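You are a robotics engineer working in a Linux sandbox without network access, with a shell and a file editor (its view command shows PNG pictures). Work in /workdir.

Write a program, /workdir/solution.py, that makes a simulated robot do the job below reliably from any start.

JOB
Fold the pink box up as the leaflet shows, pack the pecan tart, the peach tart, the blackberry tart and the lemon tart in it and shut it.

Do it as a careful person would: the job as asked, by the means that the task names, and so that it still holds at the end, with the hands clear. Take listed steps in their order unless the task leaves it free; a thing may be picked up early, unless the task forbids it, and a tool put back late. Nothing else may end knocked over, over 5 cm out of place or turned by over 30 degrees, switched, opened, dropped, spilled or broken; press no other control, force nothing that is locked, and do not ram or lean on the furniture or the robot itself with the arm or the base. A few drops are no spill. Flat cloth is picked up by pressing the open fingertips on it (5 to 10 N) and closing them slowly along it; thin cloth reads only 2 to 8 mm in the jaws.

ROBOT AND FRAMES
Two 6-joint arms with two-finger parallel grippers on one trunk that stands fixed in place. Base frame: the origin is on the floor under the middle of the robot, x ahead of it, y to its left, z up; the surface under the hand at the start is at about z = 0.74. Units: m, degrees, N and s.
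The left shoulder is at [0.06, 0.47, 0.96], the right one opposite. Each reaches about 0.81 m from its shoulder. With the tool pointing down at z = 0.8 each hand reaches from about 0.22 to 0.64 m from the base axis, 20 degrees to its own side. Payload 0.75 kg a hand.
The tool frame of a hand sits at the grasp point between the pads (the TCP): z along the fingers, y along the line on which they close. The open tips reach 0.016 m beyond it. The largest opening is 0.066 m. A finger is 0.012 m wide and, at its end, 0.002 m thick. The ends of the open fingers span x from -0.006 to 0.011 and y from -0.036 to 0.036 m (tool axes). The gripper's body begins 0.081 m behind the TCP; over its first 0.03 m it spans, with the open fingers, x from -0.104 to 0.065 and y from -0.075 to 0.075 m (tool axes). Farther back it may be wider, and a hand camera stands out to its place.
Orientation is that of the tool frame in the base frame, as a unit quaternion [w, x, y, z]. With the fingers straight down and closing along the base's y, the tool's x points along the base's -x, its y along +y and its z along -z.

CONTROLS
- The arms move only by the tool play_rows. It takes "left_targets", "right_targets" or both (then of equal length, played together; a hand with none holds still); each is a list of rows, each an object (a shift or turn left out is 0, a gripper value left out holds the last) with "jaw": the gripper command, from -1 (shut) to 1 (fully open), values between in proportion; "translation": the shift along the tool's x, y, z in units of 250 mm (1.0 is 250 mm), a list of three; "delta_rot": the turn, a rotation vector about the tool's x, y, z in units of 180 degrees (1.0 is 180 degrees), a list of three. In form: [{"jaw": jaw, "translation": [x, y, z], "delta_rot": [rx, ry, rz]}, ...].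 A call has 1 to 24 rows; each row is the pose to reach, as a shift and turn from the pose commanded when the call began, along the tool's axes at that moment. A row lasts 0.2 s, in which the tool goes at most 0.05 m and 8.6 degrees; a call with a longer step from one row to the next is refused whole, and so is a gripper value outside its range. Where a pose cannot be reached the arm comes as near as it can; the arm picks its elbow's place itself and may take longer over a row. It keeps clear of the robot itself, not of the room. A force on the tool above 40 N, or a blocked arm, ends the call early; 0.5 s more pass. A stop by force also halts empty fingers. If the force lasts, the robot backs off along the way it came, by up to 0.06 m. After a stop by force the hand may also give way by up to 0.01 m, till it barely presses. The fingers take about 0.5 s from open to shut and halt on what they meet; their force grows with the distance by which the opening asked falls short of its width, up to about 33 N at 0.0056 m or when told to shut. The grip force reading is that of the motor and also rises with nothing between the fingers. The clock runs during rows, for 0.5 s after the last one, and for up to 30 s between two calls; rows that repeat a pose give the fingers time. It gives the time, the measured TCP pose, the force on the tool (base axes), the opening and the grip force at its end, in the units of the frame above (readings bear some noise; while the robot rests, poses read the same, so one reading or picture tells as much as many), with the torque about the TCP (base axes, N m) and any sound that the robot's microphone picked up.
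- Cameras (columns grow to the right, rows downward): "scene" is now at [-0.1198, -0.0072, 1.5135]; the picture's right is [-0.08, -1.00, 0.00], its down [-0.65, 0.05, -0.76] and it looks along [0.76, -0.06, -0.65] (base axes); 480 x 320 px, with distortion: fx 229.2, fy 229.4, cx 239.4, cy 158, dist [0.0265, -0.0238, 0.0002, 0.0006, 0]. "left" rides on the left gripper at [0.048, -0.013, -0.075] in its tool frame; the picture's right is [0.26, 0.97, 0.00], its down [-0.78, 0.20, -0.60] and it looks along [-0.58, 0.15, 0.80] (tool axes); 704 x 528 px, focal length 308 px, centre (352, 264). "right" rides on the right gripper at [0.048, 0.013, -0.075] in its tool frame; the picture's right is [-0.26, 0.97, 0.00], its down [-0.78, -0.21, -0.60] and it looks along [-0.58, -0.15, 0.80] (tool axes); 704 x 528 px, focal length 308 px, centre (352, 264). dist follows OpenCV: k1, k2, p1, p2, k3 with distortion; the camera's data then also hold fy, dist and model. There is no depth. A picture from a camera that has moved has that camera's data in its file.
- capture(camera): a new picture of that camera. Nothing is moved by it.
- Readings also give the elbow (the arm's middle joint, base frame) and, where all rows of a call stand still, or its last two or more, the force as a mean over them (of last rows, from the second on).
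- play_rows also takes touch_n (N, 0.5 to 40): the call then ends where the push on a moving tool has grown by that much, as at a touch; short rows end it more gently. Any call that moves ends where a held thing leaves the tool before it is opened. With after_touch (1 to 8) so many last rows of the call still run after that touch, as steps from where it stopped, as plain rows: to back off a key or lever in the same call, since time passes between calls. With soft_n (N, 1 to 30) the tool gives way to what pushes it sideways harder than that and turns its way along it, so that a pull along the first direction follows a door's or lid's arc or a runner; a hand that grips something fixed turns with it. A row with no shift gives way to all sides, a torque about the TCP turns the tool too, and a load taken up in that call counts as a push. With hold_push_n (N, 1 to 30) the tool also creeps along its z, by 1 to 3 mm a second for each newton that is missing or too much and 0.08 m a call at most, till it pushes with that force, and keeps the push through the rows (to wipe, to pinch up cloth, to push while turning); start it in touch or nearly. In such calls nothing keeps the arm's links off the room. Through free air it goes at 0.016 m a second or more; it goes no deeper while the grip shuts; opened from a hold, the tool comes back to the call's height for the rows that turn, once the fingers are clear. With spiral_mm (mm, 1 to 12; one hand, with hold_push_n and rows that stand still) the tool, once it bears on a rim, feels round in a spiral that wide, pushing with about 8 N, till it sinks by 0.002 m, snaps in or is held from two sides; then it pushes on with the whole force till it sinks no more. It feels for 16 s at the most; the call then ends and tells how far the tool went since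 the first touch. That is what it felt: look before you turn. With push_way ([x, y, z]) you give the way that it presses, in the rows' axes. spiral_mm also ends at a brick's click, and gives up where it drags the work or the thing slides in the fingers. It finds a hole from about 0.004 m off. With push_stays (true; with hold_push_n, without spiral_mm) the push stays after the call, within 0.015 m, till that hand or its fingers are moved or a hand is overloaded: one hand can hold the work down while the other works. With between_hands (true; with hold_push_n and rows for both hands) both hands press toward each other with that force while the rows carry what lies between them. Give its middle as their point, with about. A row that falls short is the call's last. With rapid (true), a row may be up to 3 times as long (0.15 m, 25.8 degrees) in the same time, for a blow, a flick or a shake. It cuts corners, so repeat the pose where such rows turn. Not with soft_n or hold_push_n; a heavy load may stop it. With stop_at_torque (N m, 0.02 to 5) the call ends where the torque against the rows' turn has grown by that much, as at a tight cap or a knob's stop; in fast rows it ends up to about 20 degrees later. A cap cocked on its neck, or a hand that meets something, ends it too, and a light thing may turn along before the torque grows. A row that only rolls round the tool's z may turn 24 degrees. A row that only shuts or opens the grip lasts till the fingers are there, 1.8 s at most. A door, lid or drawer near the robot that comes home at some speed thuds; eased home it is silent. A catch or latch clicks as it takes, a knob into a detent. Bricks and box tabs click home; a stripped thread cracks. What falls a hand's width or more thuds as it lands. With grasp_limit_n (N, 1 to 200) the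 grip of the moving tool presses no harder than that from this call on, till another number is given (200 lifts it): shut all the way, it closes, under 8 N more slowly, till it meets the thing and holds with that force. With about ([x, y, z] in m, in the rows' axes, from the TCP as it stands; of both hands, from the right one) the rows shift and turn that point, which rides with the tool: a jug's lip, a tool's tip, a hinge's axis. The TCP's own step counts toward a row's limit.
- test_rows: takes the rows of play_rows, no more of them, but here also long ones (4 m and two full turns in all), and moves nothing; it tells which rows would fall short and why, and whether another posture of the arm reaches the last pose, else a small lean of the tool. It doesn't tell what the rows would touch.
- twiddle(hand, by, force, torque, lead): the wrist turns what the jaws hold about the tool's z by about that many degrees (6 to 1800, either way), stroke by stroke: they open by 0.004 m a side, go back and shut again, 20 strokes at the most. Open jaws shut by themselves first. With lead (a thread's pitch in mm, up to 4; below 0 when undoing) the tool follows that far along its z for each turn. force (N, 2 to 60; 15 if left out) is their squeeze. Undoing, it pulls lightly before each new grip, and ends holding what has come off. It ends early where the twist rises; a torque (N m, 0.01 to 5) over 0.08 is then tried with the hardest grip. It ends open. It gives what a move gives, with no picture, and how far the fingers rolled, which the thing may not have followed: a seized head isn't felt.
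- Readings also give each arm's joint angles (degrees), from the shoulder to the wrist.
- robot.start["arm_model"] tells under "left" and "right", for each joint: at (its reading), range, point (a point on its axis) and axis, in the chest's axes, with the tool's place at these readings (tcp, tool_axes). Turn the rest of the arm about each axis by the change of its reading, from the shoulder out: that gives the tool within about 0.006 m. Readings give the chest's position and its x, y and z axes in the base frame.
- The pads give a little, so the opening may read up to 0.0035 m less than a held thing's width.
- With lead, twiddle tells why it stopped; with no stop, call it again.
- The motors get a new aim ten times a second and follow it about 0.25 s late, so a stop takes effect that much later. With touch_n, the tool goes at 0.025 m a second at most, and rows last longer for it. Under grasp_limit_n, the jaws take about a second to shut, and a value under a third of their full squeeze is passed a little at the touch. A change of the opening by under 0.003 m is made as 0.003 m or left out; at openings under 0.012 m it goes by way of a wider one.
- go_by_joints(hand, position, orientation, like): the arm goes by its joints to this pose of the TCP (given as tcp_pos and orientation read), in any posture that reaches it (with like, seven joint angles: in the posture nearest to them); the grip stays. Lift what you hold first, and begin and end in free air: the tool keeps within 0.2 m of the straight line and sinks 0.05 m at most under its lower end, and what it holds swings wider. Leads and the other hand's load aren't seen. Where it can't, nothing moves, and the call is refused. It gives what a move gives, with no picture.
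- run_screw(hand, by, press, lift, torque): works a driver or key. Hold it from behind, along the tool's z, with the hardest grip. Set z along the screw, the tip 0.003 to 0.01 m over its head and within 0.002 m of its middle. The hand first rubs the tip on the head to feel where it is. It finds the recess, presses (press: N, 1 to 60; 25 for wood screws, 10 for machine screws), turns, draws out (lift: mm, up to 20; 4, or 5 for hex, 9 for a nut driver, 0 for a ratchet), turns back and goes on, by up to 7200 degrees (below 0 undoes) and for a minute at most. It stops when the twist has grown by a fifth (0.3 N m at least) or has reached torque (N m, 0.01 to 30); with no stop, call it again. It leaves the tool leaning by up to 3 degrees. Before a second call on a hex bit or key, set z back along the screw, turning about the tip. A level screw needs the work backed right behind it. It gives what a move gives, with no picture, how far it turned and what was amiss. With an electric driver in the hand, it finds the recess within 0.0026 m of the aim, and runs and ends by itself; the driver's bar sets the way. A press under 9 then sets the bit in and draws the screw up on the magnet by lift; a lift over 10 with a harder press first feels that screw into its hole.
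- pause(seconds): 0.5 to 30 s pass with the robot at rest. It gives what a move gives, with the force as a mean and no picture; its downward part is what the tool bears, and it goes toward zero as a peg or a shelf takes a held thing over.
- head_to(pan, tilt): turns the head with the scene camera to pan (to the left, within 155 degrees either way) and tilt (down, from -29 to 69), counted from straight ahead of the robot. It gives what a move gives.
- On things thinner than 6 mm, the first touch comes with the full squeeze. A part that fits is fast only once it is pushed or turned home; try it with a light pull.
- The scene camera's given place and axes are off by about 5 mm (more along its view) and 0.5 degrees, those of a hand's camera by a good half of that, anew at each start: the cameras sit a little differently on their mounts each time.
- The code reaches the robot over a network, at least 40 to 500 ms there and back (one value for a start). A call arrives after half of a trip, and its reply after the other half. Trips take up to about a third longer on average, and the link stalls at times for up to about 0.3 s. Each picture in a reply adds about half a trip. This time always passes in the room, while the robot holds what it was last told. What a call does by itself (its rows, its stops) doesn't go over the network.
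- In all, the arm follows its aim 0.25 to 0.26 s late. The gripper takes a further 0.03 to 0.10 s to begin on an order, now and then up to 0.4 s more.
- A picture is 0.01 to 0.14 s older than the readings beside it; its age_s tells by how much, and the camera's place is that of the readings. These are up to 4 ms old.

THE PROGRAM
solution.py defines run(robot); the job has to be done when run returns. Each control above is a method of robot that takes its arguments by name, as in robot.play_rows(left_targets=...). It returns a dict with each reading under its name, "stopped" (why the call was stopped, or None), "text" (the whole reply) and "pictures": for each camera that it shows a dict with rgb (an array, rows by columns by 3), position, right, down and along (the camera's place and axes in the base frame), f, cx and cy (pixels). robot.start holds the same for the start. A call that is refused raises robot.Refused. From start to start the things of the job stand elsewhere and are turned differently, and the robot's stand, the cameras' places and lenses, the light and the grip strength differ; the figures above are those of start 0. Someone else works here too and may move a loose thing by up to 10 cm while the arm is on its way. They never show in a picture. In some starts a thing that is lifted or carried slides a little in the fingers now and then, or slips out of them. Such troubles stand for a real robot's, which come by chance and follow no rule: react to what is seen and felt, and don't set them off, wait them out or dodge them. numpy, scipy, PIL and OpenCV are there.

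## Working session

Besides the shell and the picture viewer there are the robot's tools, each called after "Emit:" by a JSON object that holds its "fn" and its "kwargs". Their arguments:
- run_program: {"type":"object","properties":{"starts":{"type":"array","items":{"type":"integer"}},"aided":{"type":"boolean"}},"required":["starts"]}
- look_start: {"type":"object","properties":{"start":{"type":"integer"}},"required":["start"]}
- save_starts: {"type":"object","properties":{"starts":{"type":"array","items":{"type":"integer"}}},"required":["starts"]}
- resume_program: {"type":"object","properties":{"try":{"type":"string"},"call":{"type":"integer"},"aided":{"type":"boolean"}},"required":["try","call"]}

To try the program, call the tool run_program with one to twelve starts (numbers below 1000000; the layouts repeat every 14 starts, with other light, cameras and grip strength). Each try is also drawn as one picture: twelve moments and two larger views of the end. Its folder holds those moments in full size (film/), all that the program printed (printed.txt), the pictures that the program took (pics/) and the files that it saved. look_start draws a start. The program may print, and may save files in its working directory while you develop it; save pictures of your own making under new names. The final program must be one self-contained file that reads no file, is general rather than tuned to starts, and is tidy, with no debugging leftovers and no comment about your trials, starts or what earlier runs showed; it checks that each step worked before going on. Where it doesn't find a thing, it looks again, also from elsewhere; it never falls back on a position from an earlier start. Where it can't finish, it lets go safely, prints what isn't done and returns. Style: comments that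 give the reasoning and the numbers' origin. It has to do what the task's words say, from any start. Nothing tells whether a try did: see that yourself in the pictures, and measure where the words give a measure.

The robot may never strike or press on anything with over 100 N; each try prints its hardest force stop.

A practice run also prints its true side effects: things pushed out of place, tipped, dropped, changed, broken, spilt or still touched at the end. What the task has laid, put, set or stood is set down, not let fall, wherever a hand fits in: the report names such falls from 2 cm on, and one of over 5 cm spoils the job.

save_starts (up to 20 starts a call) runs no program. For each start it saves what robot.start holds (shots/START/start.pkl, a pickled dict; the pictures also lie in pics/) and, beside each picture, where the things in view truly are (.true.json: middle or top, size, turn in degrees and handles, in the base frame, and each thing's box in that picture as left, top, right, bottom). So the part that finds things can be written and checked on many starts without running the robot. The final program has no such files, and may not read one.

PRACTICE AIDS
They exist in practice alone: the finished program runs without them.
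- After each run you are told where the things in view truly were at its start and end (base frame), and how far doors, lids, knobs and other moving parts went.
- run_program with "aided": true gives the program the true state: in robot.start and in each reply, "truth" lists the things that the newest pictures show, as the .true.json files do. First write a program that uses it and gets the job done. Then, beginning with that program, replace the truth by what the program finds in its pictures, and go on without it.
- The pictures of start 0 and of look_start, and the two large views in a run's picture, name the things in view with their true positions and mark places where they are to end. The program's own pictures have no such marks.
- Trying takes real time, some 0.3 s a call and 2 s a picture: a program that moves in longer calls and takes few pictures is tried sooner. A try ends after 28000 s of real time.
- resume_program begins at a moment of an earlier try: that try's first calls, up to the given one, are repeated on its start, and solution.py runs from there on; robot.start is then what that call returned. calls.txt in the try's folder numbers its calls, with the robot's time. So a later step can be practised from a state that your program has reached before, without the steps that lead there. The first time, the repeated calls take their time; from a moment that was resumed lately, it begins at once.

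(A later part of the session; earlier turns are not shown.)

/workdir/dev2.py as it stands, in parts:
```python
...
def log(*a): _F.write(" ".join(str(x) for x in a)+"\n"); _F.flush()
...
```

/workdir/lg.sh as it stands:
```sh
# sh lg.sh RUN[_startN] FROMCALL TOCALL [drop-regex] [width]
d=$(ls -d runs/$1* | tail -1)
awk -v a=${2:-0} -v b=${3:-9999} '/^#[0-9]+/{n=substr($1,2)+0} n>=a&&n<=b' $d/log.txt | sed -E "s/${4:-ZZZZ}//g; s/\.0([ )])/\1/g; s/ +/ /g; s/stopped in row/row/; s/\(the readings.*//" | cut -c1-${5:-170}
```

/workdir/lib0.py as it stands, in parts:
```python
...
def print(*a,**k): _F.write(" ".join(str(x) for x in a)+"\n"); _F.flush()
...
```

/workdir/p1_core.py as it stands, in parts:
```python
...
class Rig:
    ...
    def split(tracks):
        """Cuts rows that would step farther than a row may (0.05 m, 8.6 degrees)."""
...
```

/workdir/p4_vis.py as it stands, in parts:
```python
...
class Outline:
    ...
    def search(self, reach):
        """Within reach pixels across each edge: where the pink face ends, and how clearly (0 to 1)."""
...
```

```bash
cd /workdir; for d in runs/086_* runs/087_* runs/088_* runs/089_*; do echo -n "$(basename $d) "; grep -E "^#[0-9]+ (under|set down|level)" $d/log.txt | head -3 | sed -E 's/\.0([ )])/\1/g; s/ +/ /g' | awk '{ e=""; for(i=1;i<=NF;i++) if($i ~ /^(FW|WT|IW)=/) e=e" "$i; match($0,/e\[[^]]*\]/); s=substr($0,RSTART,RLENGTH); match($0,/\([^)]*\)/); b=substr($0,RSTART,RLENGTH); printf "| %s %s%s ", s, b, e }'; echo; done
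```

```text
086_start15 | e[-1.4 3.7 0.5] (427 52 -1) | e[-2.7 5.7 0.6] (427 54 -1) FW=6 WT=3 IW=2 | e[1.6 1.7 4. ] (427 54 -1) FW=91 WT=70 IW=17 
086_start17 | e[-1.8 3. -0.4] (436 48 0) | e[-3. 5.6 -0.2] (435 50 0) FW=6 WT=3 IW=2 | e[1. 1.5 3.8] (436 50 0) FW=91 WT=66 IW=20 
086_start19 | e[-2.8 3.9 0.4] (430 47 0) | e[-3.9 5.3 0.6] (430 48 -1) FW=5 WT=2 IW=2 | e[1.4 3.7 5.6] (431 48 0) FW=88 WT=73 IW=15 
086_start20 | e[-1.7 3.2 -0. ] (438 46 0) | e[-3.3 6. 0. ] (438 47 0) FW=6 WT=3 IW=2 | e[0.6 3.9 4.9] (439 48 0) FW=91 WT=70 IW=16 
086_start23 | e[-1. 3.9 0.6] (436 46 1) | e[-1.8 5.8 0.8] (436 47 1) FW=7 WT=3 IW=3 | e[ 2.5 -0.2 2.8] (436 47 1) FW=91 WT=68 IW=22 
086_start24 | e[-2.7 4. 0.7] (430 59 2) | e[-4. 6.2 0.4] (430 60 2) FW=8 WT=4 IW=3 | e[ 3.2 -1.2 3.7] (430 60 2) FW=91 WT=74 IW=12 
086_start25 
087_start23 | e[-3. 3.7 -0.9] (440 48 0) | e[-4.1 6.2 -0.8] (440 50 0) FW=6 WT=3 IW=2 | e[ 3. -0.2 3.1] (441 50 0) FW=91 WT=75 IW=13 
087_start25 | e[-2.6 3.1 -0.4] (432 51 0) | e[-4.1 5.3 0.1] (431 53 0) FW=7 WT=4 IW=3 | e[ 4.7 -0.3 4.6] (432 53 0) FW=91 WT=46 IW=46 
087_start29 | e[-2.5 4.4 0.3] (433 41 0) | e[-3.7 6.2 0.2] (433 43 0) FW=6 WT=3 IW=3 | e[1.7 0.4 4. ] (434 43 1) FW=91 WT=74 IW=14 
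087_start31 | e[-3.2 4.6 -0.9] (434 46 0) | e[-3.1 5.8 -1.4] (435 47 -1) FW=4 WT=2 IW=1 | e[1.8 3.6 5.4] (436 46 0) FW=90 WT=71 IW=14 
087_start35 | e[-2.7 3.8 0.2] (425 43 1) FW=1 | e[-3.9 5.7 0.4] (426 44 0) FW=7 WT=3 IW=3 | e[3. 0.9 3.9] (427 44 1) FW=91 WT=52 IW=39 
087_start40 | e[-3.7 4.1 0.4] (430 46 0) | e[-5.1 5.9 0.1] (432 48 0) FW=4 WT=2 IW=2 | e[1.2 2.4 4.1] (434 49 0) FW=86 WT=75 IW=16 
087_start44 | e[-3.4 3.9 0.3] (429 38 -1) | e[-4.4 5.7 0.5] (429 40 -1) FW=6 WT=3 IW=3 | e[ 3.4 -1. 4.2] (430 41 -1) FW=91 WT=68 IW=20 
087_start50 | e[-4. 4.7 0.1] (436 43 1) | e[-4.9 6.1 0.2] (436 44 1) FW=7 WT=3 IW=3 | e[0.3 4.1 4.3] (437 44 1) FW=90 WT=74 IW=14 
087_start55 | e[-2.2 1.9 -0.3] (427 80 0) | e[-3.9 4.2 -0.1] (426 81 0) FW=8 WT=4 IW=4 | e[ 1.1 -0.6 2.7] (427 82 1) FW=91 WT=77 IW=13 
087_start61 | e[-2.8 3.1 1.2] (432 48 0) | e[-3.9 5.4 1.1] (431 50 0) FW=7 WT=4 IW=3 | e[3.3 0. 2.7] (433 51 0) FW=91 WT=78 IW=11 
088_start28 | e[-3.8 5.6 0.1] (427 46 1) | e[-4.6 7. -0.3] (428 46 0) FW=6 WT=3 IW=2 | e[1.1 0.7 3. ] (429 46 1) FW=91 WT=74 IW=14 
088_start30 | e[-2.1 4. -0.6] (432 39 -1) | e[-3.7 6.2 -0.3] (433 41 -1) FW=5 WT=2 IW=2 | e[0.9 4.5 4.5] (434 41 -1) FW=89 WT=74 IW=14 
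088_start32 
088_start34 | e[-2.5 3.4 -0.1] (433 45 0) | e[-3.2 5.2 0. ] (433 45 0) FW=8 WT=4 IW=3 | e[ 3.7 -1.3 3.4] (433 46 0) FW=91 WT=72 IW=16 
088_start38 | e[-1.2 3. -0.6] (433 47 1) | e[-2.9 6. -0.4] (432 49 1) FW=7 WT=4 IW=3 | e[1.9 0.4 3.7] (433 49 1) FW=91 WT=74 IW=13 
088_start43 | e[-2.6 5.5 0.6] (432 51 0) | e[-3.5 6.7 0.6] (432 52 0) FW=4 WT=2 IW=2 | e[0.9 4.4 5.7] (433 52 0) FW=84 WT=77 IW=14 
088_start47 | e[-2.8 3.5 0.9] (431 54 0) | e[-4.3 5.9 1.1] (430 55 0) FW=8 WT=4 IW=3 | e[ 2.3 -0. 2.7] (431 55 0) FW=90 WT=77 IW=12 
088_start49 | e[-0.4 3.7 0.6] (429 49 1) | e[-0.8 5.3 1.1] (430 49 1) FW=8 WT=4 IW=3 | e[3.5 0. 4. ] (430 49 0) FW=91 WT=73 IW=14 
089_start32 | e[-3. 3.1 0. ] (438 45 0) | e[-3.9 6.5 0.1] (438 47 0) FW=7 WT=4 IW=3 | e[0.3 3.8 5.5] (439 47 0) FW=87 WT=73 IW=16 
089_start62 | e[-1.2 3.8 0.1] (440 46 0) | e[-2.6 5.6 0.1] (440 47 0) FW=6 WT=3 IW=3 | e[0.9 0.8 2.9] (440 48 0) FW=91 WT=66 IW=25 
089_start64 | e[-1.7 4. 0.2] (433 44 1) | e[-2.8 5.7 0.6] (433 45 0) FW=6 WT=3 IW=2 | e[2. 1.2 3.9] (434 45 1) FW=90 WT=75 IW=13 
089_start66 | e[-2.3 4. -0.7] (431 49 1) | e[-3.4 5.8 -0.8] (431 50 1) FW=4 WT=2 IW=2 | e[1.9 2.5 5.3] (434 51 2) FW=90 WT=68 IW=16 
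089_start68 | e[-2.8 3.2 -0.2] (427 49 1) | e[-3.8 5.1 -0.1] (426 50 1) FW=6 WT=3 IW=2 | e[ 4.6 -0.6 4.3] (428 51 1) FW=91 WT=54 IW=36 
089_start69 | e[-2. 3.3 0. ] (425 75 1) | e[-3.7 5.9 0.2] (424 77 1) FW=7 WT=3 IW=3 | e[2.5 0.3 3.5] (426 77 1) FW=91 WT=73 IW=16 
089_start71 | e[-4. 5.7 0. ] (434 51 1) | e[-4.8 7.2 -0.3] (434 52 1) FW=8 WT=4 IW=3 | e[4.6 0.2 5.6] (435 53 1) FW=91 WT=32 IW=60 
089_start73 | e[-2.9 3.3 0.2] (435 48 0) | e[-3.6 5.5 0.3] (435 49 0) FW=4 WT=2 IW=2 | e[-0.2 3.3 3.9] (437 50 0) FW=79 WT=85 IW=13 
089_start74 | e[-2.6 2.2 0.1] (432 46 -1) | e[-4.1 5.3 0.4] (433 48 -2) FW=5 WT=2 IW=2 | e[-1.2 5. 3.4] (434 50 -2) FW=82 WT=82 IW=13 
089_start77 | e[-1.3 3.8 0.4] (428 49 0) | e[-2.8 5.8 0.2] (429 51 0) FW=5 WT=2 IW=2 | e[2.6 3.2 5.8] (430 51 0) FW=90 WT=64 IW=22 
089_start81 | e[-1.3 3.4 -0.4] (420 52 0) | e[-2.2 5.3 -0.4] (421 53 0) FW=6 WT=3 IW=3 | e[4.3 0.6 4.6] (421 53 0) FW=91 WT=38 IW=54 
089_start84 | e[-3. 4.7 -1.3] (430 50 0) | e[-3.3 5.7 -1.1] (430 50 0) FW=7 WT=3 IW=3 | e[1.1 0.5 2.4] (431 51 0) FW=91 WT=74 IW=17 
```

```bash
cd /workdir; sh lg.sh 089_start81 190 245 'ZZZ' 200; cat p3_box.py; cat dev2.py
```

```text
#193 sweep front ear+ 153 R e[ 2.5 -2.2 -0.1] F[-8 -8 3] w0 (423 50 1) S+=86 S-=83 FE+=172 FE-=79 BE+=-6
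LOOK36 (423 47.5 0.2) S+=88 FE+=98 sup 233/243 sd 0.4 0.3 | true (423 50 1) S+=86 FE+=98
#197 DONE turn in the front ears (423 48 1) S+=83 S-=83 FE+=98 FE-=79 BE+=-6
CK 2 call 197 t 466.4
LOOK37 (423.8 43.2 0.2) sup 79/90 sd | true (423 48 1) 
#203 grip L e[ 0.2 -0.5 1. ] F[ 9 -6 0] w2 (422 47 1) S+=90 S-=82 FE+=98 FE-=79 BE+=-6 BE-=-2
#206 tipped L e[-1.8 -0.7 0.3] F[10 -6 0] w2 (419 49 0) S+=91 FE+=98 FE-=79 BE+=-6 BE-=-1 BW=4 TILT4 z0.747
#207 under R e[-1.3 3.4 -0.4] F[-5 -5 3] w0 (420 52 0) S+=90 FE+=98 FE-=79 BE+=-6 BE-=-1 BW=4 TILT4 z0.747
#208 set down R e[-2.2 5.3 -0.4] F[-5 -4 2] w0 (421 53 0) S+=91 FE+=98 FE-=79 BE+=-6 BE-=-1 FW=6 WT=3 IW=3
#210 level R e[4.3 0.6 4.6] F[-7 -9 6] w65.7 (421 53 0) S+=91 S-=81 FE+=114 FE-=97 BE+=-6 FW=91 WT=38 IW=54
#215 grip L e[-0.4 -0.6 -0.1] F[-1 2 2] w2 (422 54 0) S+=83 S-=91 FE+=98 FE-=90 BE-=-1 FW=90 WT=40 IW=55
#216 level R e[4. 1.5 3.4] F[-4 -3 4] w66.1 (422 54 0) S+=83 S-=91 FE+=98 FE-=90 BE-=-1 FW=90 WT=40 IW=55
#218 down (-34, 53, 10, 49) R e[ 4.5 -3.1 -1.3] F[-5 -7 4] w49.1 (422 54 0) S+=85 S-=91 FE+=101 FE-=90 BE-=-1 FW=88 WT=43 IW=62
#220 down (-35, 43, 3, 48) R e[ 4. -2.4 0.3] F[-5 -8 4] w49.1 (422 54 0) S+=87 S-=91 FE+=100 FE-=90 BE-=-1 FW=90 WT=45 IW=70
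#222 down (-38, 35, 0, 45) R e[ 3.1 -2. -0.1] F[-6 -8 4] w45.2 (422 54 0) S+=86 S-=91 FE+=93 FE-=90 BE-=-1 FW=90 WT=50 IW=79
#224 down (-42, 28, -2, 41) R e[1.3 0.8 0.3] F[-6 -9 5] w41.2 (422 54 0) S+=85 S-=91 FE+=90 FE-=90 BE-=-1 FW=88 WT=50 IW=89
#226 down (-47, 22, -4, 36) R e[-1.4 2.9 0.1] F[-7 -9 5] w36.5 (421 54 0) S+=86 S-=91 FE+=89 FE-=90 BE-=-1 FW=88 WT=49 IW=97
 STOP 228 row 2 (right hand): the held thing left the tool; the commanded pose is now the measured one
 resync F [5.6, 9.8, 0.5] [2.2 3. 9.3]
#229 down (-53, 17, -5, 30) R e[-5.3 1.4 -9.6] F[ 9 14 -1] w30.1 (421 53 -1) S+=87 S-=91 FE+=90 FE-=90 BE-=-1 FW=89 WT=47 IW=112
#231 down (-57, 12, -5, 26) R e[-7.5 3.3 -8.5] F[ 7 14 -1] w26.5 (420 52 -1) S+=87 S-=91 FE+=90 FE-=90 BE-=-1 FW=90 WT=47 IW=114
#232 squeezed R e[-4.6 -1.2 -9.1] F[4 7 0] w8.5 (422 54 0) S+=88 S-=91 FE+=90 FE-=90 BE-=-1 FW=90 WT=58 IW=121
#233 rock 5 R e[-7.2 3.1 -6.2] F[ 8 15 -10] w9.2 (421 50 -1) S+=88 S-=91 FE+=90 FE-=90 BE-=-1 FW=90 WT=59 IW=121 BW=1 TILT2 z0.745
#234 rock -5 R e[-4.9 2.6 -2.6] F[-7 -7 2] w8.3 (422 50 -1) S+=88 S-=91 FE+=90 FE-=90 BE-=-1 FW=90 WT=60 IW=119 BW=2 TILT2 z0.745
#235 rock 8 R e[-10.3 1. -9.9] F[ 10 19 -13] w10.3 (418 48 -1) S+=88 S-=91 FE+=90 FE-=90 BE-=-1 FW=90 WT=59 IW=120 TILT1 z0.743
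#236 rock -8 R e[-4.8 2.3 -2.6] F[-4 -5 2] w8.6 (422 50 -1) S+=88 S-=91 FE+=90 FE-=90 BE-=-1 FW=90 WT=61 IW=119 TILT2 z0.745
#237 rock 11 R e[-10.2 2.2 -9.1] F[ 9 16 -13] w12.6 (418 48 -1) S+=88 S-=91 FE+=90 FE-=90 BE-=-1 FW=90 WT=56 IW=120 TILT1 z0.743
#238 rock -11 R e[-3.9 3.3 -1.1] F[ -7 -10 4] w9.2 (423 51 0) S+=88 S-=91 FE+=90 FE-=90 BE-=-1 FW=90 WT=61 IW=119 BW=2 TILT2 z0.745
#239 upright R e[-8.3 3.7 -7.5] F[ 7 13 -4] w8.5 (420 50 -1) S+=88 S-=91 FE+=90 FE-=90 BE-=-1 FW=90 WT=60 IW=119
TROUBLE #239 : the inner wall's tabs did not click @ lock_front roll_front
#240 state (420 50 -1) S+=88 S-=91 FE+=90 FE-=90 BE+=-6 BE-=-1 FW=90 WT=60
 anchor 242 left [ 3.9 -2.5 7.3]
 anchor 244 right [-1. 1.4 9. ]
LOOK38 (419.8 30.4 -0.2) sup 46/48 sd | true (421 34 1) 
LOOK39 FAILED (422.3 28.7 -0.1) S+=85 S-=83 FE+=98 FE-=84 BE+=-6 BE-=-2 sup 193/251 sd 0.5 0.4 10 1.1 0.7 0.3 | true (421 34 1) S+=83 S-=83 FE+=89 FE-=82 BE+=-6 BE-=-2
LOOK40 FAILED (421.5 27.4 0.2) S+=85 S-=84 FE+=90 FE-=84 BE+=-5 BE-=-1 sup 208/270 sd 0.5 0.5 0.6 1 0.5 0.5 | true (421 34 1) S+=83 S-=83 FE+=89 FE-=82 BE+=-6 BE-=-2
LOOK41 FAILED (421.5 27.4 0.2) sup 22/116 sd | true (421 34 1) 
LOOK42 FAILED (421.5 27.4 0.2) sup 66/172 sd | true (421 34 1) 
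LOOK43 FAILED (421.5 27.4 0.2) sup 31/106 sd | true (421 34 1) 
LOOK44 (422.5 26.3 -0.3) sup 266/337 sd | true (421 34 1) 


# ---------------------------------------------------------------- the box

CARD = 0.003
# The blank, in mm, as measured from above. The origin is the middle of the floor and y runs
# toward the lid. Each panel: parent, and its outline, which starts with the crease and runs
# counterclockwise. A name that ends in "+" has a mirror image at negative x.
_BLANK = {
    "floor": (None, [(-76.7, -81.5), (76.7, -81.5), (76.7, 81.5), (-76.7, 81.5)]),
    "side+": ("floor", [(76.5, 78.5), (76.5, -78.5), (127.7, -78.5), (127.7, 78.5)]),
    "front ear+": ("side+", [(125.8, -78.5), (79.7, -78.5), (79.7, -138), (115.5, -138), (125.8, -118)]),
    "back ear+": ("side+", [(79.5, 78.5), (125.8, 78.5), (125.8, 116.5), (115.5, 136.8), (79.5, 136.8)]),
    "front wall": ("floor", [(78, -81.5), (-78, -81.5), (-78, -132.7), (78, -132.7)]),
    "wall top": ("front wall", [(74, -132.7), (-74, -132.7), (-74, -139.3), (74, -139.3)]),
    "inner wall": ("wall top", [(72.7, -139.3), (-72.7, -139.3), (-72.7, -188.2), (-59.5, -188.2),
                                (-59, -191.2), (-26.5, -191.2), (-26, -188.2), (26, -188.2),
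                                (26.5, -191.2), (59, -191.2), (59.5, -188.2), (72.7, -188.2)]),
    "back wall": ("floor", [(-76.6, 81.5), (76.6, 81.5), (76.6, 133), (-76.6, 133)]),
    "lid": ("back wall", [(-72.3, 133), (72.3, 133), (72.3, 285.5), (-72.3, 285.5)]),
    "wing+": ("lid", [(71.5, 278.8), (71.5, 138), (80, 140.5), (88, 145), (97.2, 155), (107.3, 170),
                      (115, 185.5), (115, 263)]),
    "flap": ("lid", [(-68, 285.5), (68, 285.5), (55.3, 328.3), (-55.3, 328.3)]),
}
PANELS = {}
for _name, (_parent, _outline) in _BLANK.items():
    _outline = np.array(_outline) * MM
    PANELS[_name] = _parent, _outline
    if _name.endswith("+"):
        PANELS[_name.replace("+", "-")] = (_parent.replace("+", "-"),
                                           np.roll(_outline[::-1], 2, axis=0) * [-1, 1])
CREASES = [name for name in PANELS if name != "floor"]


class Box:
    """Where the box stands and how far each crease is folded, in degrees."""

    def __init__(self, x, y, yaw):
        self.x, self.y, self.yaw = x, y, yaw
        self.angle = dict.fromkeys(CREASES, 0.0)

    def copy(self, **changes):
        twin = Box(self.x, self.y, self.yaw)
        twin.angle = dict(self.angle)
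        twin.__dict__.update(changes)
        return twin

    def folded(self, angles):
        return self.copy(angle={**self.angle, **angles})

    @property
    def axes(self):
        return turn(Z, self.yaw)

    def point(self, x, y, z):
        """A point given from the middle of the floor, with z from the table."""
        return vec(self.x, self.y, TABLE) + self.axes @ vec(x, y, z)

    def frames(self):
        """For each panel (R, t), which take the flat blank's mid-plane to the base frame."""
        frames = {"floor": (self.axes, self.point(0, 0, CARD / 2))}
        for name in CREASES:
            parent, outline = PANELS[name]
            R, t = frames[parent]
            a, b = np.c_[outline[:2], [0, 0]]
            fold = turn(unit(b - a), self.angle[name])
            frames[name] = R @ fold, t + R @ (a - fold @ a)
        return frames

    def crease(self, name):
        """The crease's middle, and the ways outward, along it and inward-up, with the flap unfolded."""
        parent, outline = PANELS[name]
        R, t = self.frames()[parent]
        a, b = np.c_[outline[:2], [0, 0]]
        along = unit(b - a)
        return t + R @ (a + b) / 2, R @ np.cross(Z, along), R @ along, R[:, 2]

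    def edge(self, name):
        """How far out from its crease, and how high over it, a flap ends."""
        return reach_of(name) * vec(cos(self.angle[name]), sin(self.angle[name]))

    def edge_on(self, names, eye):
        """The box with these flaps pointing at the eye."""
        angles = {}
        for name in names:
            middle, out, _, up = self.crease(name)
            angles[name] = np.degrees(np.arctan2((eye - middle) @ up, (eye - middle) @ out))
        return self.folded({name: angle for name, angle in angles.items() if 0 < angle < 115})

    def corners(self):
        return np.vstack([t + PANELS[name][1] @ R[:, :2].T for name, (R, t) in self.frames().items()])

    def distance(self, other):
        """How far the floor's corners lie from those of the box in another place."""
        return max(np.linalg.norm(self.point(x, y, 0) - other.point(x, y, 0)) for x, y in PANELS["floor"][1])

    def middle(self, name):
        R, t = self.frames()[name]
        return t + R @ np.r_[PANELS[name][1].mean(0), 0]


def reach_of(name):
    """How far a flap stands out from its crease."""
    outline = PANELS[name][1]
    along = unit(outline[1] - outline[0])
    return ((outline - outline[0]) @ [-along[1], along[0]]).max()

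_F=open("log.txt","a")
def log(*a): _F.write(" ".join(str(x) for x in a)+"\n"); _F.flush()
JL=False; ALLTEXT=False
class Spy:
    def __init__(s,robot): s._r=robot; s.start=robot.start; s.Refused=robot.Refused; s.n=0; s.tb=truth_box(robot.start.get('truth')); s.T={}; s.live=None; s.take(robot.start)
    def take(s,r):
        s.live=r.get('truth'); s.tb=truth_box(s.live,s.tb)
        for t in s.live or []: s.T[t['name']]=t
        if r.get('stopped'): log('   STOP',s.n,r['stopped'][:260])
        if 'text' in r:
            for l in r['text'].split('\n'):
                if l and not l.startswith(('left','right','time','chest','head')) and (ALLTEXT or any(w in l for w in('sound','click','thud','hear','short','reach','near'))): log('   TEXT',s.n,l[:250])
    def __getattr__(s,k):
        f=getattr(s._r,k)
        def g(**kw):
            s.n+=1; r=f(**kw); s.take(r); return r
        return g
class DEyes(Eyes):
    count=0
    def note(s,*a): log(*a)
    def overview(s):
        v=Eyes.overview(s); Image.fromarray(v.rgb).save('c%03d_over.png'%s.rig.robot.n); pickle.dump(v.__dict__,open('o%03d.pkl'%s.rig.robot.n,'wb')); return v
    def snap(s,arm):
        v=Eyes.snap(s,arm); s.count+=1; spy=s.rig.robot
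        pickle.dump(dict(rgb=v.rgb,hand=arm.name,t=v.t,R=v.R,focal=v.focal,centre=v.centre,slack=v.slack,exp=s.box.__dict__,truth=spy.tb and spy.tb.__dict__,T=spy.live),open('v%03d.pkl'%s.count,'wb')); return v
    def glance(s,arm,creases=(),**k):
        r=Eyes.glance(s,arm,creases,**k); spy=s.rig.robot
        draw(s.views[-1],s.box,'v%03d_%s.png'%(s.count,arm.name))
        log('LOOK%d'%s.count,'' if r else 'FAILED',show(s.box.folded({k:0 for k in CREASES if k not in creases})),'sup %d/%d'%support(s.views,s.box),'sd',' '.join('%.1f'%v for k,v in s.doubt.items() if k in creases),'| true',show(spy.tb.folded({k:0 for k in CREASES if k not in creases})) if spy.tb else '')
        return r
    def spot_tarts(s,arm,middle,reach):
        DBG.clear(); r=Eyes.spot_tarts(s,arm,middle,reach); T={k:np.array(t['centre']) for k,t in s.rig.robot.T.items() if k.endswith(' tart')}; o=[]
        for (kind,c),g in zip(r,DBG):
            n=min(T,key=lambda n:np.linalg.norm(T[n]-c)) if T else None
            o.append('%s%s %s %s'%(kind[:4],'' if not T or n.startswith(kind) else '!'+n,((c-(T[n] if T else 0))[:2]*1000).round(1),g[:10]))
        log('TARTS%d'%s.count,'; '.join(o),'next',DBG[-1]); return r
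class DRig(Rig):
    def anchor(s,arm):
        if s.robot.n>2: log('   anchor',s.robot.n,arm.name,((s.where(arm)[0]-arm.pose()[0])*1000).round(1))
        Rig.anchor(s,arm)
    def resync(s,arm,moving=False):
        Rig.resync(s,arm,moving)
        if moving: log('   resync F',s.reply[arm.name+'_ft_force'],((arm.sent[0]-s.read_tcp(arm)[0])*1000).round(1))
class DJob(Job):
    def __init__(s,robot):
        s.rig=DRig(Spy(robot)); s.eyes=DEyes(s.rig); s.left,s.right=s.rig.arms
    def note(s,tag,arm=None):
        spy=s.rig.robot; o=''
        if isinstance(tag,Trouble):
            import traceback
            lost=not isinstance(tag,Moved)
            log('TROUBLE' if lost else 'MOVED','#%d'%spy.n,':',str(tag)[:200],'@',' '.join(f.name for f in traceback.extract_tb(tag.__traceback__)[1:]))
            if not lost: return
            s.scene('trouble'); tag='state'
        if arm:
            p,R=s.rig.where(arm); o='%s e%s F%s w%.1f'%(arm.name[0].upper(),np.round(s.box.axes.T@(p-arm.pose()[0])*1000,1),np.round(s.rig.reply[arm.name+'_ft_force']).astype(int),s.rig.gap(arm)*1000)
        if arm and JL: o+=' dq%s way%s'%(np.degrees(s.rig.read_joints(arm)+arm.zero-arm.q).round(2),arm.way.round().astype(int))
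        live=[t['name'] for t in spy.live or []]; tb=spy.tb
        if tb is not None:
            tb=tb.folded({k:0 for k,v in TN.items() if 'pink box '+v not in live}); pb=spy.T.get('pink box',{})
            o+=' '+show(tb)+(' TILT%s z%s'%(pb.get('tilt'),pb['centre'][2]) if pb.get('tilt') else '')
        log('#%d'%spy.n,tag,o)
    def scene(s,tag):
        r=s.rig.robot.capture(camera='scene'); Image.fromarray(r['pictures']['scene']['rgb']).save('c%03d_%s.png'%(s.rig.robot.n,tag))
    def shot(s,arm,tag):
        r=s.rig.robot.capture(camera=arm.name); Image.fromarray(r['pictures'][arm.name]['rgb']).save('c%03d_%s_%s.png'%(s.rig.robot.n,tag,arm.name))
    def ck(s,tag):
        st=dict(n=s.rig.robot.n,count=s.eyes.count,arms=[a.__dict__ for a in s.rig.arms],box=s.box.__dict__,mount=[s.eyes.mount[a] for a in s.rig.arms],slack=[s.eyes.slack[a] for a in s.rig.arms],tb=s.rig.robot.tb and s.rig.robot.tb.__dict__,T=s.rig.robot.T,start=s.start0,extra=getattr(s,'extra',{}),tarts=s.eyes.tarts,leaflet=s.eyes.leaflet,tray=s.eyes.tray)
        pickle.dump(st,open('ck_%s.pkl'%tag,'wb')); log('CK',tag,'call',s.rig.robot.n,'t',s.rig.reply['time'])
def mkbox(d):
    b=Box(0,0,0); b.__dict__.update(d); return b
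def begin(robot,ck=None):
    if robot.start['time']<1:
        j=DJob(robot); j.start0={k:v for k,v in robot.start.items()}; return j,False
    st=pickle.load(open('/workdir/runs/'+ck,'rb'))
    class R0: start=st['start']; Refused=robot.Refused
    j=DJob(R0); j.start0=st['start']; spy=j.rig.robot; spy._r=robot; spy.n=st['n']; spy.T=st['T']; spy.tb=st['tb'] and mkbox(st['tb']); j.eyes.count=st['count']; j.extra=st['extra']
    if 'left_tcp_pos' in robot.start: j.rig.reply=robot.start
    for a,d,m,sl in zip(j.rig.arms,st['arms'],st['mount'],st['slack']): a.adrift=False; a.__dict__.update(d); j.eyes.mount[a]=m; j.eyes.slack[a]=FINE_SLACK
    j.eyes.box=mkbox(st['box']); j.eyes.tarts=st.get('tarts',[]); j.eyes.leaflet=st.get('leaflet'); j.eyes.tray=st.get('tray'); return j,True
def run(robot):
    import traceback
    try: main(robot)
    except Exception: log(traceback.format_exc()[-900:])

def work(j,first=0,last=99):
    for k,(what,step) in enumerate(j.steps()):
        if not first<=k<=last: continue
        try: j.attempt(step)
        except Trouble: log('GAVE UP',what); j.withdraw(); j.scene('end'); return False
        j.note('DONE '+what); j.ck('%d'%k)
    if last>=len(j.steps())-1: j.withdraw(); j.scene('end'); j.note('END')
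```

```bash
cd /workdir; cat > t18.py <<'E'
import re,glob
rows=[]
for d in sorted(glob.glob('runs/08[0-9]_*')+glob.glob('runs/09[0-9]_*')):
    try: L=open(d+'/log.txt').read().split('\n')
    except: continue
    def first(tag):
        for i,l in enumerate(L):
            if re.match(r'#\d+ '+tag,l): return i,l
        return None,None
    i,sd=first('set down'); j,lv=first('level')
    if not lv: continue
    g=lambda l,k:(re.search(r' '+re.escape(k)+r'=(-?\d+)',l) or [0,'--'])[1]
    _,dn=first('DONE turn in the front ears')
    dn=dn or sd
    look=[l for l in L[:i] if l.startswith('LOOK')][-1]
    m=re.findall(r'\(([-\d.]+) ([-\d.]+) ([-\d.]+)\)',look)
    err=[round(float(a)-float(b),1) for a,b in zip(*m)] if len(m)==2 else None
    pos=[float(x) for x in re.search(r'\(([-\d.]+) ([-\d.]+) ([-\d.]+)\)',lv).groups()]
    rel=[round(pos[k]-float(m[0][k]),1) for k in range(3)]
    rows.append((int(g(lv,'IW')),d[5:],'S',g(dn,'S+'),g(dn,'S-'),'FE',g(dn,'FE+'),g(dn,'FE-'),'| lv S',g(lv,'S+'),g(lv,'S-'),'FE',g(lv,'FE+'),g(lv,'FE-'),'FW',g(lv,'FW'),'WT',g(lv,'WT'),re.search(r'e\[[^]]*\]',lv)[0],'box-belief',rel))
for r in sorted(rows): print(*r)
E
python3 t18.py
```

```text
11 087_start61 S 86 85 FE 90 84 | lv S 91 87 FE 92 98 FW 91 WT 78 e[3.3 0.  2.7] box-belief [2.4, 10.0, -0.9]
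12 086_start24 S 84 85 FE 89 81 | lv S 91 86 FE 93 98 FW 91 WT 74 e[ 3.2 -1.2  3.7] box-belief [1.6, 9.0, 0.0]
12 088_start47 S 83 85 FE 86 82 | lv S 91 87 FE 90 98 FW 90 WT 77 e[ 2.3 -0.   2.7] box-belief [-2.3, 11.3, -1.0]
13 080_start0 S 83 85 FE 90 80 | lv S 91 87 FE 93 98 FW 91 WT 77 e[ 2.8 -0.2  2.7] box-belief [0.1, 8.7, -0.6]
13 087_start23 S 82 82 FE 88 87 | lv S 91 87 FE 91 98 FW 91 WT 75 e[ 3.  -0.2  3.1] box-belief [7.1, 9.9, -0.8]
13 087_start55 S 84 82 FE 87 84 | lv S 92 87 FE 91 98 FW 91 WT 77 e[ 1.1 -0.6  2.7] box-belief [-4.0, 9.9, 0.2]
13 088_start38 S 80 85 FE 94 80 | lv S 91 86 FE 96 98 FW 91 WT 74 e[1.9 0.4 3.7] box-belief [0.8, 10.2, -0.2]
13 089_start64 S 82 83 FE 88 84 | lv S 91 86 FE 90 98 FW 90 WT 75 e[2.  1.2 3.9] box-belief [2.0, 5.4, -0.4]
13 089_start73 S 84 84 FE 90 85 | lv S 92 87 FE 90 89 FW 79 WT 85 e[-0.2  3.3  3.9] box-belief [7.2, 10.4, -0.9]
13 089_start74 S 85 82 FE 84 86 | lv S 91 87 FE 89 94 FW 82 WT 82 e[-1.2  5.   3.4] box-belief [-0.1, 9.9, -2.0]
14 082_start3 S 86 81 FE 86 83 | lv S 91 85 FE 90 101 FW 90 WT 71 e[0.3 5.5 5.7] box-belief [3.8, 6.8, -0.9]
14 082_start4 S 84 82 FE 84 85 | lv S 91 86 FE 90 98 FW 90 WT 74 e[0.5 1.3 3.7] box-belief [2.9, 9.2, -1.1]
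14 087_start29 S 83 82 FE 92 87 | lv S 91 86 FE 96 98 FW 91 WT 74 e[1.7 0.4 4. ] box-belief [4.3, 10.4, -0.3]
14 087_start31 S 80 82 FE 96 86 | lv S 91 86 FE 96 98 FW 90 WT 71 e[1.8 3.6 5.4] box-belief [5.7, 8.8, -0.9]
14 087_start50 S 84 83 FE 86 85 | lv S 91 86 FE 90 98 FW 90 WT 74 e[0.3 4.1 4.3] box-belief [3.8, 5.3, -0.5]
14 088_start28 S 81 83 FE 95 82 | lv S 91 86 FE 96 98 FW 91 WT 74 e[1.1 0.7 3. ] box-belief [-0.2, 10.1, -0.1]
14 088_start30 S 80 84 FE 95 82 | lv S 91 86 FE 95 96 FW 89 WT 74 e[0.9 4.5 4.5] box-belief [0.5, 4.1, -1.1]
14 088_start43 S 85 82 FE 98 84 | lv S 92 86 FE 98 95 FW 84 WT 77 e[0.9 4.4 5.7] box-belief [-1.5, 10.6, -1.8]
14 088_start49 S 83 84 FE 96 83 | lv S 91 86 FE 98 98 FW 91 WT 73 e[3.5 0.  4. ] box-belief [1.3, 8.7, -1.3]
15 082_start2 S 83 82 FE 88 84 | lv S 91 86 FE 93 98 FW 91 WT 72 e[ 2.4 -0.8  3.8] box-belief [2.2, 3.3, -0.7]
15 086_start19 S 84 82 FE 84 91 | lv S 91 86 FE 90 96 FW 88 WT 73 e[1.4 3.7 5.6] box-belief [1.2, 9.9, 0.1]
16 081_start12 S 85 82 FE 86 86 | lv S 91 86 FE 91 98 FW 91 WT 71 e[1.8 0.2 4.7] box-belief [-1.6, 9.9, -0.9]
16 086_start20 S 81 81 FE 95 86 | lv S 91 86 FE 95 98 FW 91 WT 70 e[0.6 3.9 4.9] box-belief [7.6, 9.1, -0.3]
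16 087_start40 S 85 82 FE 88 84 | lv S 92 86 FE 90 93 FW 86 WT 75 e[1.2 2.4 4.1] box-belief [3.2, 12.0, -0.9]
16 088_start34 S 84 85 FE 93 78 | lv S 91 86 FE 100 98 FW 91 WT 72 e[ 3.7 -1.3  3.4] box-belief [2.8, 4.3, -1.1]
16 089_start32 S 86 82 FE 81 84 | lv S 91 86 FE 90 94 FW 87 WT 73 e[0.3 3.8 5.5] box-belief [2.9, 7.9, -0.8]
16 089_start66 S 84 82 FE 88 84 | lv S 91 85 FE 90 98 FW 90 WT 68 e[1.9 2.5 5.3] box-belief [2.1, 12.0, 0.6]
16 089_start69 S 83 82 FE 88 85 | lv S 91 86 FE 92 98 FW 91 WT 73 e[2.5 0.3 3.5] box-belief [-4.4, 8.9, 0.4]
17 086_start15 S 83 82 FE 96 86 | lv S 91 86 FE 99 98 FW 91 WT 70 e[1.6 1.7 4. ] box-belief [2.3, 11.4, -0.4]
17 089_start84 S 82 83 FE 88 81 | lv S 91 87 FE 93 98 FW 91 WT 74 e[1.1 0.5 2.4] box-belief [1.0, 9.8, -0.3]
18 080_start1 S 84 83 FE 85 81 | lv S 92 86 FE 92 98 FW 91 WT 71 e[ 2.7 -0.5  3.8] box-belief [6.1, 9.7, 1.4]
20 086_start17 S 81 81 FE 90 87 | lv S 91 85 FE 93 98 FW 91 WT 66 e[1.  1.5 3.8] box-belief [3.0, 8.2, -0.6]
20 087_start44 S 85 83 FE 85 82 | lv S 91 85 FE 92 98 FW 91 WT 68 e[ 3.4 -1.   4.2] box-belief [-2.8, 4.3, -1.3]
22 082_start13 S 83 82 FE 88 83 | lv S 91 85 FE 94 98 FW 91 WT 68 e[1.4 1.1 4.2] box-belief [-3.5, 10.9, 0.8]
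22 086_start23 S 84 81 FE 87 87 | lv S 91 86 FE 94 98 FW 91 WT 68 e[ 2.5 -0.2  2.8] box-belief [6.1, 8.9, -0.1]
22 089_start77 S 84 81 FE 91 86 | lv S 91 85 FE 91 98 FW 90 WT 64 e[2.6 3.2 5.8] box-belief [-2.4, 12.8, -0.8]
25 089_start62 S 84 82 FE 86 81 | lv S 91 85 FE 93 98 FW 91 WT 66 e[0.9 0.8 2.9] box-belief [10.6, 8.6, 0.0]
36 081_start7 S 84 81 FE 88 82 | lv S 92 83 FE 95 98 FW 91 WT 55 e[1.  1.6 3.7] box-belief [-5.5, 10.6, -1.4]
36 089_start68 S 84 81 FE 92 86 | lv S 91 83 FE 105 98 FW 91 WT 54 e[ 4.6 -0.6  4.3] box-belief [-2.3, 8.8, -0.5]
39 087_start35 S 85 81 FE 91 85 | lv S 92 83 FE 103 98 FW 91 WT 52 e[3.  0.9 3.9] box-belief [-2.2, 9.2, -0.2]
46 087_start25 S 85 82 FE 87 83 | lv S 91 82 FE 99 97 FW 91 WT 46 e[ 4.7 -0.3  4.6] box-belief [-0.9, 10.0, 0.0]
54 089_start81 S 83 83 FE 98 79 | lv S 91 81 FE 114 97 FW 91 WT 38 e[4.3 0.6 4.6] box-belief [-2.8, 9.8, -0.2]
60 089_start71 S 86 81 FE 83 85 | lv S 91 80 FE 100 95 FW 91 WT 32 e[4.6 0.2 5.6] box-belief [1.6, 12.7, 0.3]
```

```bash
cd /workdir; cat > t19.py <<'E'
import re,glob
for d in sorted(glob.glob('runs/08[6-9]_*')+glob.glob('runs/09[0-9]_*')):
    try: L=open(d+'/log.txt').read().split('\n')
    except: continue
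    o=[]
    for i,l in enumerate(L):
        if 'DONE raise the sides' in l: o.append('=> '+' '.join(re.findall(r'S[+-]=\d+',l))); break
        m=re.match(r'#\d+ most (\d+) inset (\d+) limit (\d+)',l)
        if m:
            s=max(re.findall(r'(S[+-])=(\d+)',l),key=lambda t:int(t[1]))
            nx=[x for x in L[i:i+6] if x.startswith('LOOK') and 'FAILED' not in x]
            r=re.findall(re.escape(s[0])+r'=(\d+)',nx[0]) if nx else ''
            o.append('%s aim%s l%s %s->%s |'%(s[0],m[1],m[3],s[1],'/'.join(r)))
    print(d[5:],*o)
E
python3 t19.py
```

```text
086_start15 S+ aim153 l40 143->81/80 | S+ aim153 l40 139->83/83 | S- aim150 l32 137->78/77 | S- aim153 l28 140->83/82 | => S+=82 S-=82
086_start17 S+ aim153 l40 143->82/81 | S- aim153 l32 138->76/77 | S- aim153 l28 140->82/81 | => S+=80 S-=81
086_start19 S+ aim153 l40 137->78/77 | S+ aim153 l40 145->85/84 | S- aim142 l36 128->72/71 | S- aim153 l28 141->81/81 | => S+=84 S-=81
086_start20 S+ aim153 l36 140->79/79 | S+ aim153 l32 139->82/81 | S- aim153 l28 142->82/81 | => S+=81 S-=81
086_start23 S+ aim153 l40 135->76/75 | S+ aim153 l40 144->84/83 | S- aim142 l32 132->73/73 | S- aim153 l28 140->82/81 | => S+=83 S-=81
086_start24 S+ aim153 l40 141->80/79 | S+ aim153 l36 144->85/84 | S- aim153 l28 140->79/79 | S- aim164 l28 147->85/85 | => S+=83 S-=85
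086_start25
087_start23 S+ aim153 l40 120->67/66 | S+ aim153 l40 114->67/67 | S+ aim158 l40 130->75/75 | S+ aim166 l40 142->83/82 | S- aim142 l32 134->74/74 | S- aim153 l28 141->83/82 | => S+=82 S-=82
087_start25 S+ aim153 l40 137->76/77 | S+ aim153 l40 144->85/85 | S- aim142 l32 131->73/73 | S- aim153 l28 141->82/81 | => S+=84 S-=81
087_start29 S+ aim153 l40 147->83/83 | S- aim153 l32 139->78/78 | S- aim153 l28 142->83/82 | => S+=82 S-=82
087_start31 S+ aim153 l40 142->81/80 | S- aim153 l32 138->78/77 | S- aim153 l28 140->83/82 | => S+=80 S-=82
087_start35 S+ aim150 l40 136->77/77 | S+ aim153 l40 145->85/84 | S- aim142 l32 131->72/73 | S- aim153 l28 140->81/80 | => S+=84 S-=80
087_start40 S+ aim142 l40 133->74/74 | S+ aim153 l40 147->85/84 | S- aim142 l36 134->74/74 | S- aim153 l28 137->80/80 | S- aim163 l28 138->82/81 | => S+=84 S-=81
087_start44 S+ aim134 l28 111->63/63 | S+ aim153 l40 136->78/77 | S+ aim167 l36 145->86/85 | S- aim153 l32 140->77/78 | S- aim153 l28 142->83/82 | => S+=85 S-=82
087_start50 S+ aim150 l40 140->79/78 | S+ aim153 l40 143->84/84 | S- aim142 l36 135->76/76 | S- aim153 l28 142->83/82 | => S+=83 S-=82
087_start55 S+ aim153 l40 139->78/78 | S+ aim153 l40 144->84/83 | S- aim150 l32 136->75/75 | S- aim153 l28 142->82/82 | => S+=83 S-=82
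087_start61 S+ aim142 l40 124->69/69 | S+ aim153 l36 141->81/80 | S+ aim161 l36 146->86/85 | S- aim153 l28 140->78/78 | S- aim166 l28 147->86/85 | => S+=85 S-=85
088_start28 S+ aim153 l40 142->81/80 | S- aim150 l36 139->78/78 | S- aim153 l28 142->83/83 | => S+=80 S-=83
088_start30 S+ aim153 l40 139->78/77 | S+ aim153 l28 138->81/80 | S- aim153 l32 140->79/78 | S- aim164 l28 145->84/84 | => S+=80 S-=84
088_start32
088_start34 S+ aim153 l40 139->79/78 | S+ aim153 l36 143->84/83 | S- aim153 l28 139->79/78 | S- aim165 l28 146->85/85 | => S+=83 S-=85
088_start38 S+ aim153 l36 142->81/80 | S- aim153 l28 141->80/80 | S- aim163 l28 147->86/86 | => S+=80 S-=86
088_start43 S+ aim153 l40 141->80/79 | S+ aim153 l40 144->85/84 | S- aim142 l32 134->76/75 | S- aim153 l28 142->83/82 | => S+=84 S-=82
088_start47 S+ aim142 l40 128->73/72 | S+ aim153 l40 145->84/83 | S- aim142 l32 131->73/72 | S- aim153 l28 139->80/80 | S- aim162 l28 145->85/84 | => S+=82 S-=84
088_start49 S+ aim153 l40 116-> | S+ aim153 l36 144->83/83 | S- aim153 l28 140->80/79 | S- aim163 l28 143->85/84 | => S+=82 S-=84
089_start32 S+ aim134 l28 117->65/66 | S+ aim153 l40 126->70/71 | S+ aim166 l40 110->72/71 | S+ aim166 l40 149->87/86 | S- aim150 l32 138->77/77 | S- aim153 l28 140->82/82 | => S+=86 S-=82
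089_start62 S+ aim142 l40 132->73/73 | S+ aim153 l40 122->74/73 | S+ aim166 l40 144->84/83 | S- aim142 l36 134->75/75 | S- aim153 l28 142->83/82 | => S+=83 S-=82
089_start64 S+ aim153 l40 141->79/79 | S+ aim153 l32 140->82/82 | S- aim153 l28 139->79/78 | S- aim164 l28 141->83/83 | => S+=81 S-=83
089_start66 S+ aim153 l40 139->79/78 | S+ aim153 l40 144->85/84 | S- aim150 l32 138->78/77 | S- aim153 l28 141->83/82 | => S+=83 S-=82
089_start68 S+ aim153 l40 143->81/80 | S+ aim153 l32 144->84/84 | S- aim153 l28 139->80/79 | S- aim163 l28 136->81/80 | S- aim166 l28 138->82/81 | => S+=83 S-=81
089_start69 S+ aim153 l40 136->77/77 | S+ aim153 l40 142->83/82 | S- aim150 l36 138->78/77 | S- aim153 l28 141->82/82 | => S+=82 S-=82
089_start71 S+ aim153 l36 142->81/80 | S+ aim161 l32 148->87/86 | S- aim153 l28 141->82/80 | => S+=85 S-=80
089_start73 S+ aim142 l40 134->75/75 | S+ aim153 l40 144->84/84 | S- aim142 l32 131->72/73 | S- aim153 l28 142->84/84 | => S+=83 S-=84
089_start74 S+ aim153 l40 140->80/80 | S+ aim163 l36 146->86/85 | S- aim150 l32 121->67/68 | S- aim153 l28 136->77/78 | S- aim168 l28 140->83/82 | => S+=84 S-=82
089_start77 S+ aim142 l40 137->76/76 | S+ aim153 l40 144->83/83 | S- aim150 l32 135->74/75 | S- aim153 l28 140->82/81 | => S+=83 S-=81
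089_start81 S+ aim153 l40 106->71/69 | S+ aim166 l40 145->84/83 | S- aim142 l32 136->77/76 | S- aim153 l28 142->83/83 | => S+=83 S-=83
089_start84 S+ aim142 l40 122->68/67 | S+ aim153 l40 143->83/82 | S- aim150 l32 136->77/76 | S- aim153 l28 143->83/83 | => S+=82 S-=83
```

```bash
cd /workdir; cat > t20.py <<'E'
import re,glob,sys
for d in sorted(sum((glob.glob('runs/%s_*'%a) for a in sys.argv[1:]),[])):
    try: L=open(d+'/log.txt').read().split('\n')
    except: continue
    o=[]
    for i,l in enumerate(L):
        m=re.match(r'#\d+ sweep (front|back) ear([+-]) (\d+) . (e\[[^]]*\])',l)
        if m:
            k=('FE' if m[1]=='front' else 'BE')+m[2]
            s=re.findall(re.escape(k)+r'=(-?\d+)',l)
            nx=[x for x in L[i:i+6] if x.startswith('LOOK') and 'FAILED' not in x]
            r=re.findall(re.escape(k)+r'=(\d+)',nx[0]) if nx else ''
            pv=[x for x in L[:i] if x.startswith('LOOK') and 'FAILED' not in x][-1]
            b=re.findall(r'\(([-\d.]+) ([-\d.]+) ([-\d.]+)\)',pv)[0]; t=re.findall(r'\(([-\d.]+) ([-\d.]+) ([-\d.]+)\)',l)[0]
            o.append('%s %s %s->%s [%.0f %.0f] |'%(k,m[3],s and s[0],'/'.join(r),float(t[0])-float(b[0]),float(t[1])-float(b[1])))
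    print(d[5:],*o)
E
python3 t20.py 087 088 089; sh lg.sh 089_start81 170 197 ZZZ 200
```

```text
087_start23 FE- 153 153->89/87 [7 2] | FE+ 153 157->89/88 [6 4] | BE+ 156 146->83/82 [8 1] | BE- 156 153->87/86 [8 0] |
087_start25 FE- 153 147->84/83 [-0 6] | FE+ 153 154->87/87 [-2 3] | BE+ 156 144->83/82 [1 0] | BE- 156 141->79/80 [0 2] | BE- 165 152->88/88 [-3 5] |
087_start29 FE- 153 154->88/87 [6 3] | FE+ 153 164->93/92 [-0 3] | BE+ 156 146->82/82 [4 0] | BE- 156 143->81/80 [1 2] |
087_start31 FE- 153 153->87/86 [5 1] | FE+ 153 169->96/96 [4 1] | BE+ 156 138->79/78 [10 -4] | BE+ 165 160->91/91 [7 0] | BE- 156 149->85/84 [4 1] |
087_start35 FE- 153 150->86/85 [-2 3] | FE+ 153 160->91/91 [-3 3] | BE+ 156 151->86/86 [-2 0] | BE- 156 148->84/84 [1 0] |
087_start40 FE- 153 148->85/84 [-1 3] | FE+ 153 157->89/88 [-3 4] | BE+ 156 151->85/85 [0 4] | BE- 156 152->86/85 [3 -0] |
087_start44 FE- 153 145->83/82 [-2 -5] | FE+ 153 152->86/86 [-2 -2] | BE+ 156 150->85/85 [-2 -7] | BE- 156 147->84/83 [2 -6] |
087_start50 FE- 153 149->86/85 [4 -0] | FE+ 153 152->86/86 [1 -1] | BE+ 156 142->81/80 [6 -6] | BE- 156 151->86/85 [2 -2] |
087_start55 FE- 153 149->84/84 [-6 4] | FE+ 153 154->87/87 [-8 3] | BE+ 156 158->90/90 [-9 7] | BE- 156 146->82/82 [-0 -0] |
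087_start61 FE- 153 149->84/84 [2 2] | FE+ 153 6->5/6 [1 2] | FE+ 165 160->90/90 [-2 3] | BE+ 156 144->81/81 [3 -1] | BE- 156 147->83/83 [0 1] |
088_start28 FE- 153 144->82/82 [-2 3] | FE+ 153 166->95/95 [-4 2] | BE+ 156 145->82/82 [-0 0] | BE- 156 154->87/87 [-2 3] |
088_start30 FE- 153 146->82/82 [-1 -6] | FE+ 153 169->96/95 [-4 -2] | BE+ 156 154->87/87 [-4 -3] | BE- 156 150->85/85 [0 -5] |
088_start32
088_start34 FE- 153 138->78/78 [4 -1] | FE+ 153 -4-> [5 -0] | FE+ 165 163->93/93 [5 -1] | FE- 153 137->80/80 [2 -2] | BE+ 156 144->83/82 [7 -6] | BE- 156 144->81/82 [2 -1] |
088_start38 FE- 153 141->81/80 [2 4] | FE+ 153 167->95/94 [-0 3] | BE+ 156 151->86/86 [-0 2] | BE- 156 149->84/84 [3 3] |
088_start43 FE- 153 147->85/84 [1 2] | FE+ 153 171->98/98 [-6 2] | BE+ 156 144->82/81 [2 -1] | BE- 156 147->84/83 [-3 3] |
088_start47 FE- 153 144->82/82 [-2 4] | FE+ 153 151->86/86 [-2 4] | BE+ 156 158->90/90 [-5 6] | BE- 156 153->87/87 [3 -0] |
088_start49 FE- 153 146->84/83 [-0 3] | FE+ 153 169->96/96 [-5 5] | BE+ 156 146->82/82 [2 2] | BE- 156 145->82/82 [-3 3] |
089_start32 FE- 153 146->84/84 [1 2] | FE+ 153 142->80/81 [3 -1] | BE+ 156 142->81/81 [5 -4] | BE- 156 150->86/86 [0 0] |
089_start62 FE- 153 144->82/81 [6 0] | FE+ 153 154->86/86 [7 2] | BE+ 156 147->83/82 [9 -1] | BE- 156 144->81/81 [7 -0] |
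089_start64 FE- 153 149->85/84 [2 -2] | FE+ 153 158->88/88 [1 -2] | BE+ 156 150->84/84 [1 -3] | BE- 156 146->82/82 [4 -6] |
089_start66 FE- 153 148->85/84 [3 5] | FE+ 153 155->88/88 [1 3] | BE+ 156 143->82/81 [3 1] | BE- 156 150->86/86 [1 4] |
089_start68 FE- 153 153->87/86 [0 3] | FE+ 153 164->93/92 [-7 2] | BE+ 156 145->83/82 [1 -0] | BE- 156 147->82/83 [-2 1] |
089_start69 FE- 153 150->86/85 [-6 2] | FE+ 153 156->88/88 [-7 2] | BE+ 156 163->92/92 [-10 7] | BE- 156 150->84/84 [0 -4] |
089_start71 FE- 153 150->86/85 [4 5] | FE+ 153 148->83/83 [2 6] |
089_start73 FE- 153 149->85/85 [6 1] | FE+ 153 159->90/90 [5 0] | BE+ 156 153->87/87 [5 3] | BE- 156 150->85/85 [11 -6] |
089_start74 FE- 153 152->87/86 [1 1] | FE+ 153 149->84/84 [2 3] | BE+ 156 147->84/83 [2 -3] | BE- 156 150->85/85 [2 -1] |
089_start77 FE- 153 151->87/86 [-3 3] | FE+ 153 162->91/91 [-4 6] | BE+ 156 145->82/82 [1 1] | BE- 156 151->86/86 [-1 5] |
089_start81 FE- 153 139->79/79 [-2 7] | FE+ 153 172->98/98 [-4 7] |
089_start84 FE- 153 143->81/81 [-1 4] | FE+ 153 156->88/88 [0 4] | BE+ 156 161->92/92 [-4 7] | BE- 156 155->88/88 [4 1] |
#172 grip L e[-0.5 -0.5 1.2] F[ 1 -2 0] w2 (427 47 1) S+=82 S-=86 FE-=-2 BE+=-6 BE-=-1
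 anchor 173 right [-0.2 -2.4 3.8]
#177 sweep front ear- 153 R e[ 4.1 -1.9 -1.1] F[-2 -4 2] w0 (426 49 1) S+=82 S-=86 FE+=-6 FE-=139 BE-=-1
LOOK33 FAILED (425.4 45.1 0.4) S-=83 FE-=80 sup 156/220 sd 0.4 0.5 | true (426 49 1) S-=86 FE-=79
LOOK34 (425.9 45.7 0.3) S-=86 FE-=79 sup 163/168 sd 0.5 0.5 | true (426 49 1) S-=86 FE-=79
LOOK35 (427.1 42.8 0.4) sup 88/99 sd | true (426 47 1) 
#189 grip L e[ 0.2 -1. 0.5] F[ 8 -4 0] w2 (424 47 1) S+=85 S-=83 FE+=-6 FE-=79 BE+=-6 BE-=-1
#193 sweep front ear+ 153 R e[ 2.5 -2.2 -0.1] F[-8 -8 3] w0 (423 50 1) S+=86 S-=83 FE+=172 FE-=79 BE+=-6
LOOK36 (423 47.5 0.2) S+=88 FE+=98 sup 233/243 sd 0.4 0.3 | true (423 50 1) S+=86 FE+=98
#197 DONE turn in the front ears (423 48 1) S+=83 S-=83 FE+=98 FE-=79 BE+=-6
CK 2 call 197 t 466.4
LOOK37 (423.8 43.2 0.2) sup 79/90 sd | true (423 48 1) 
```

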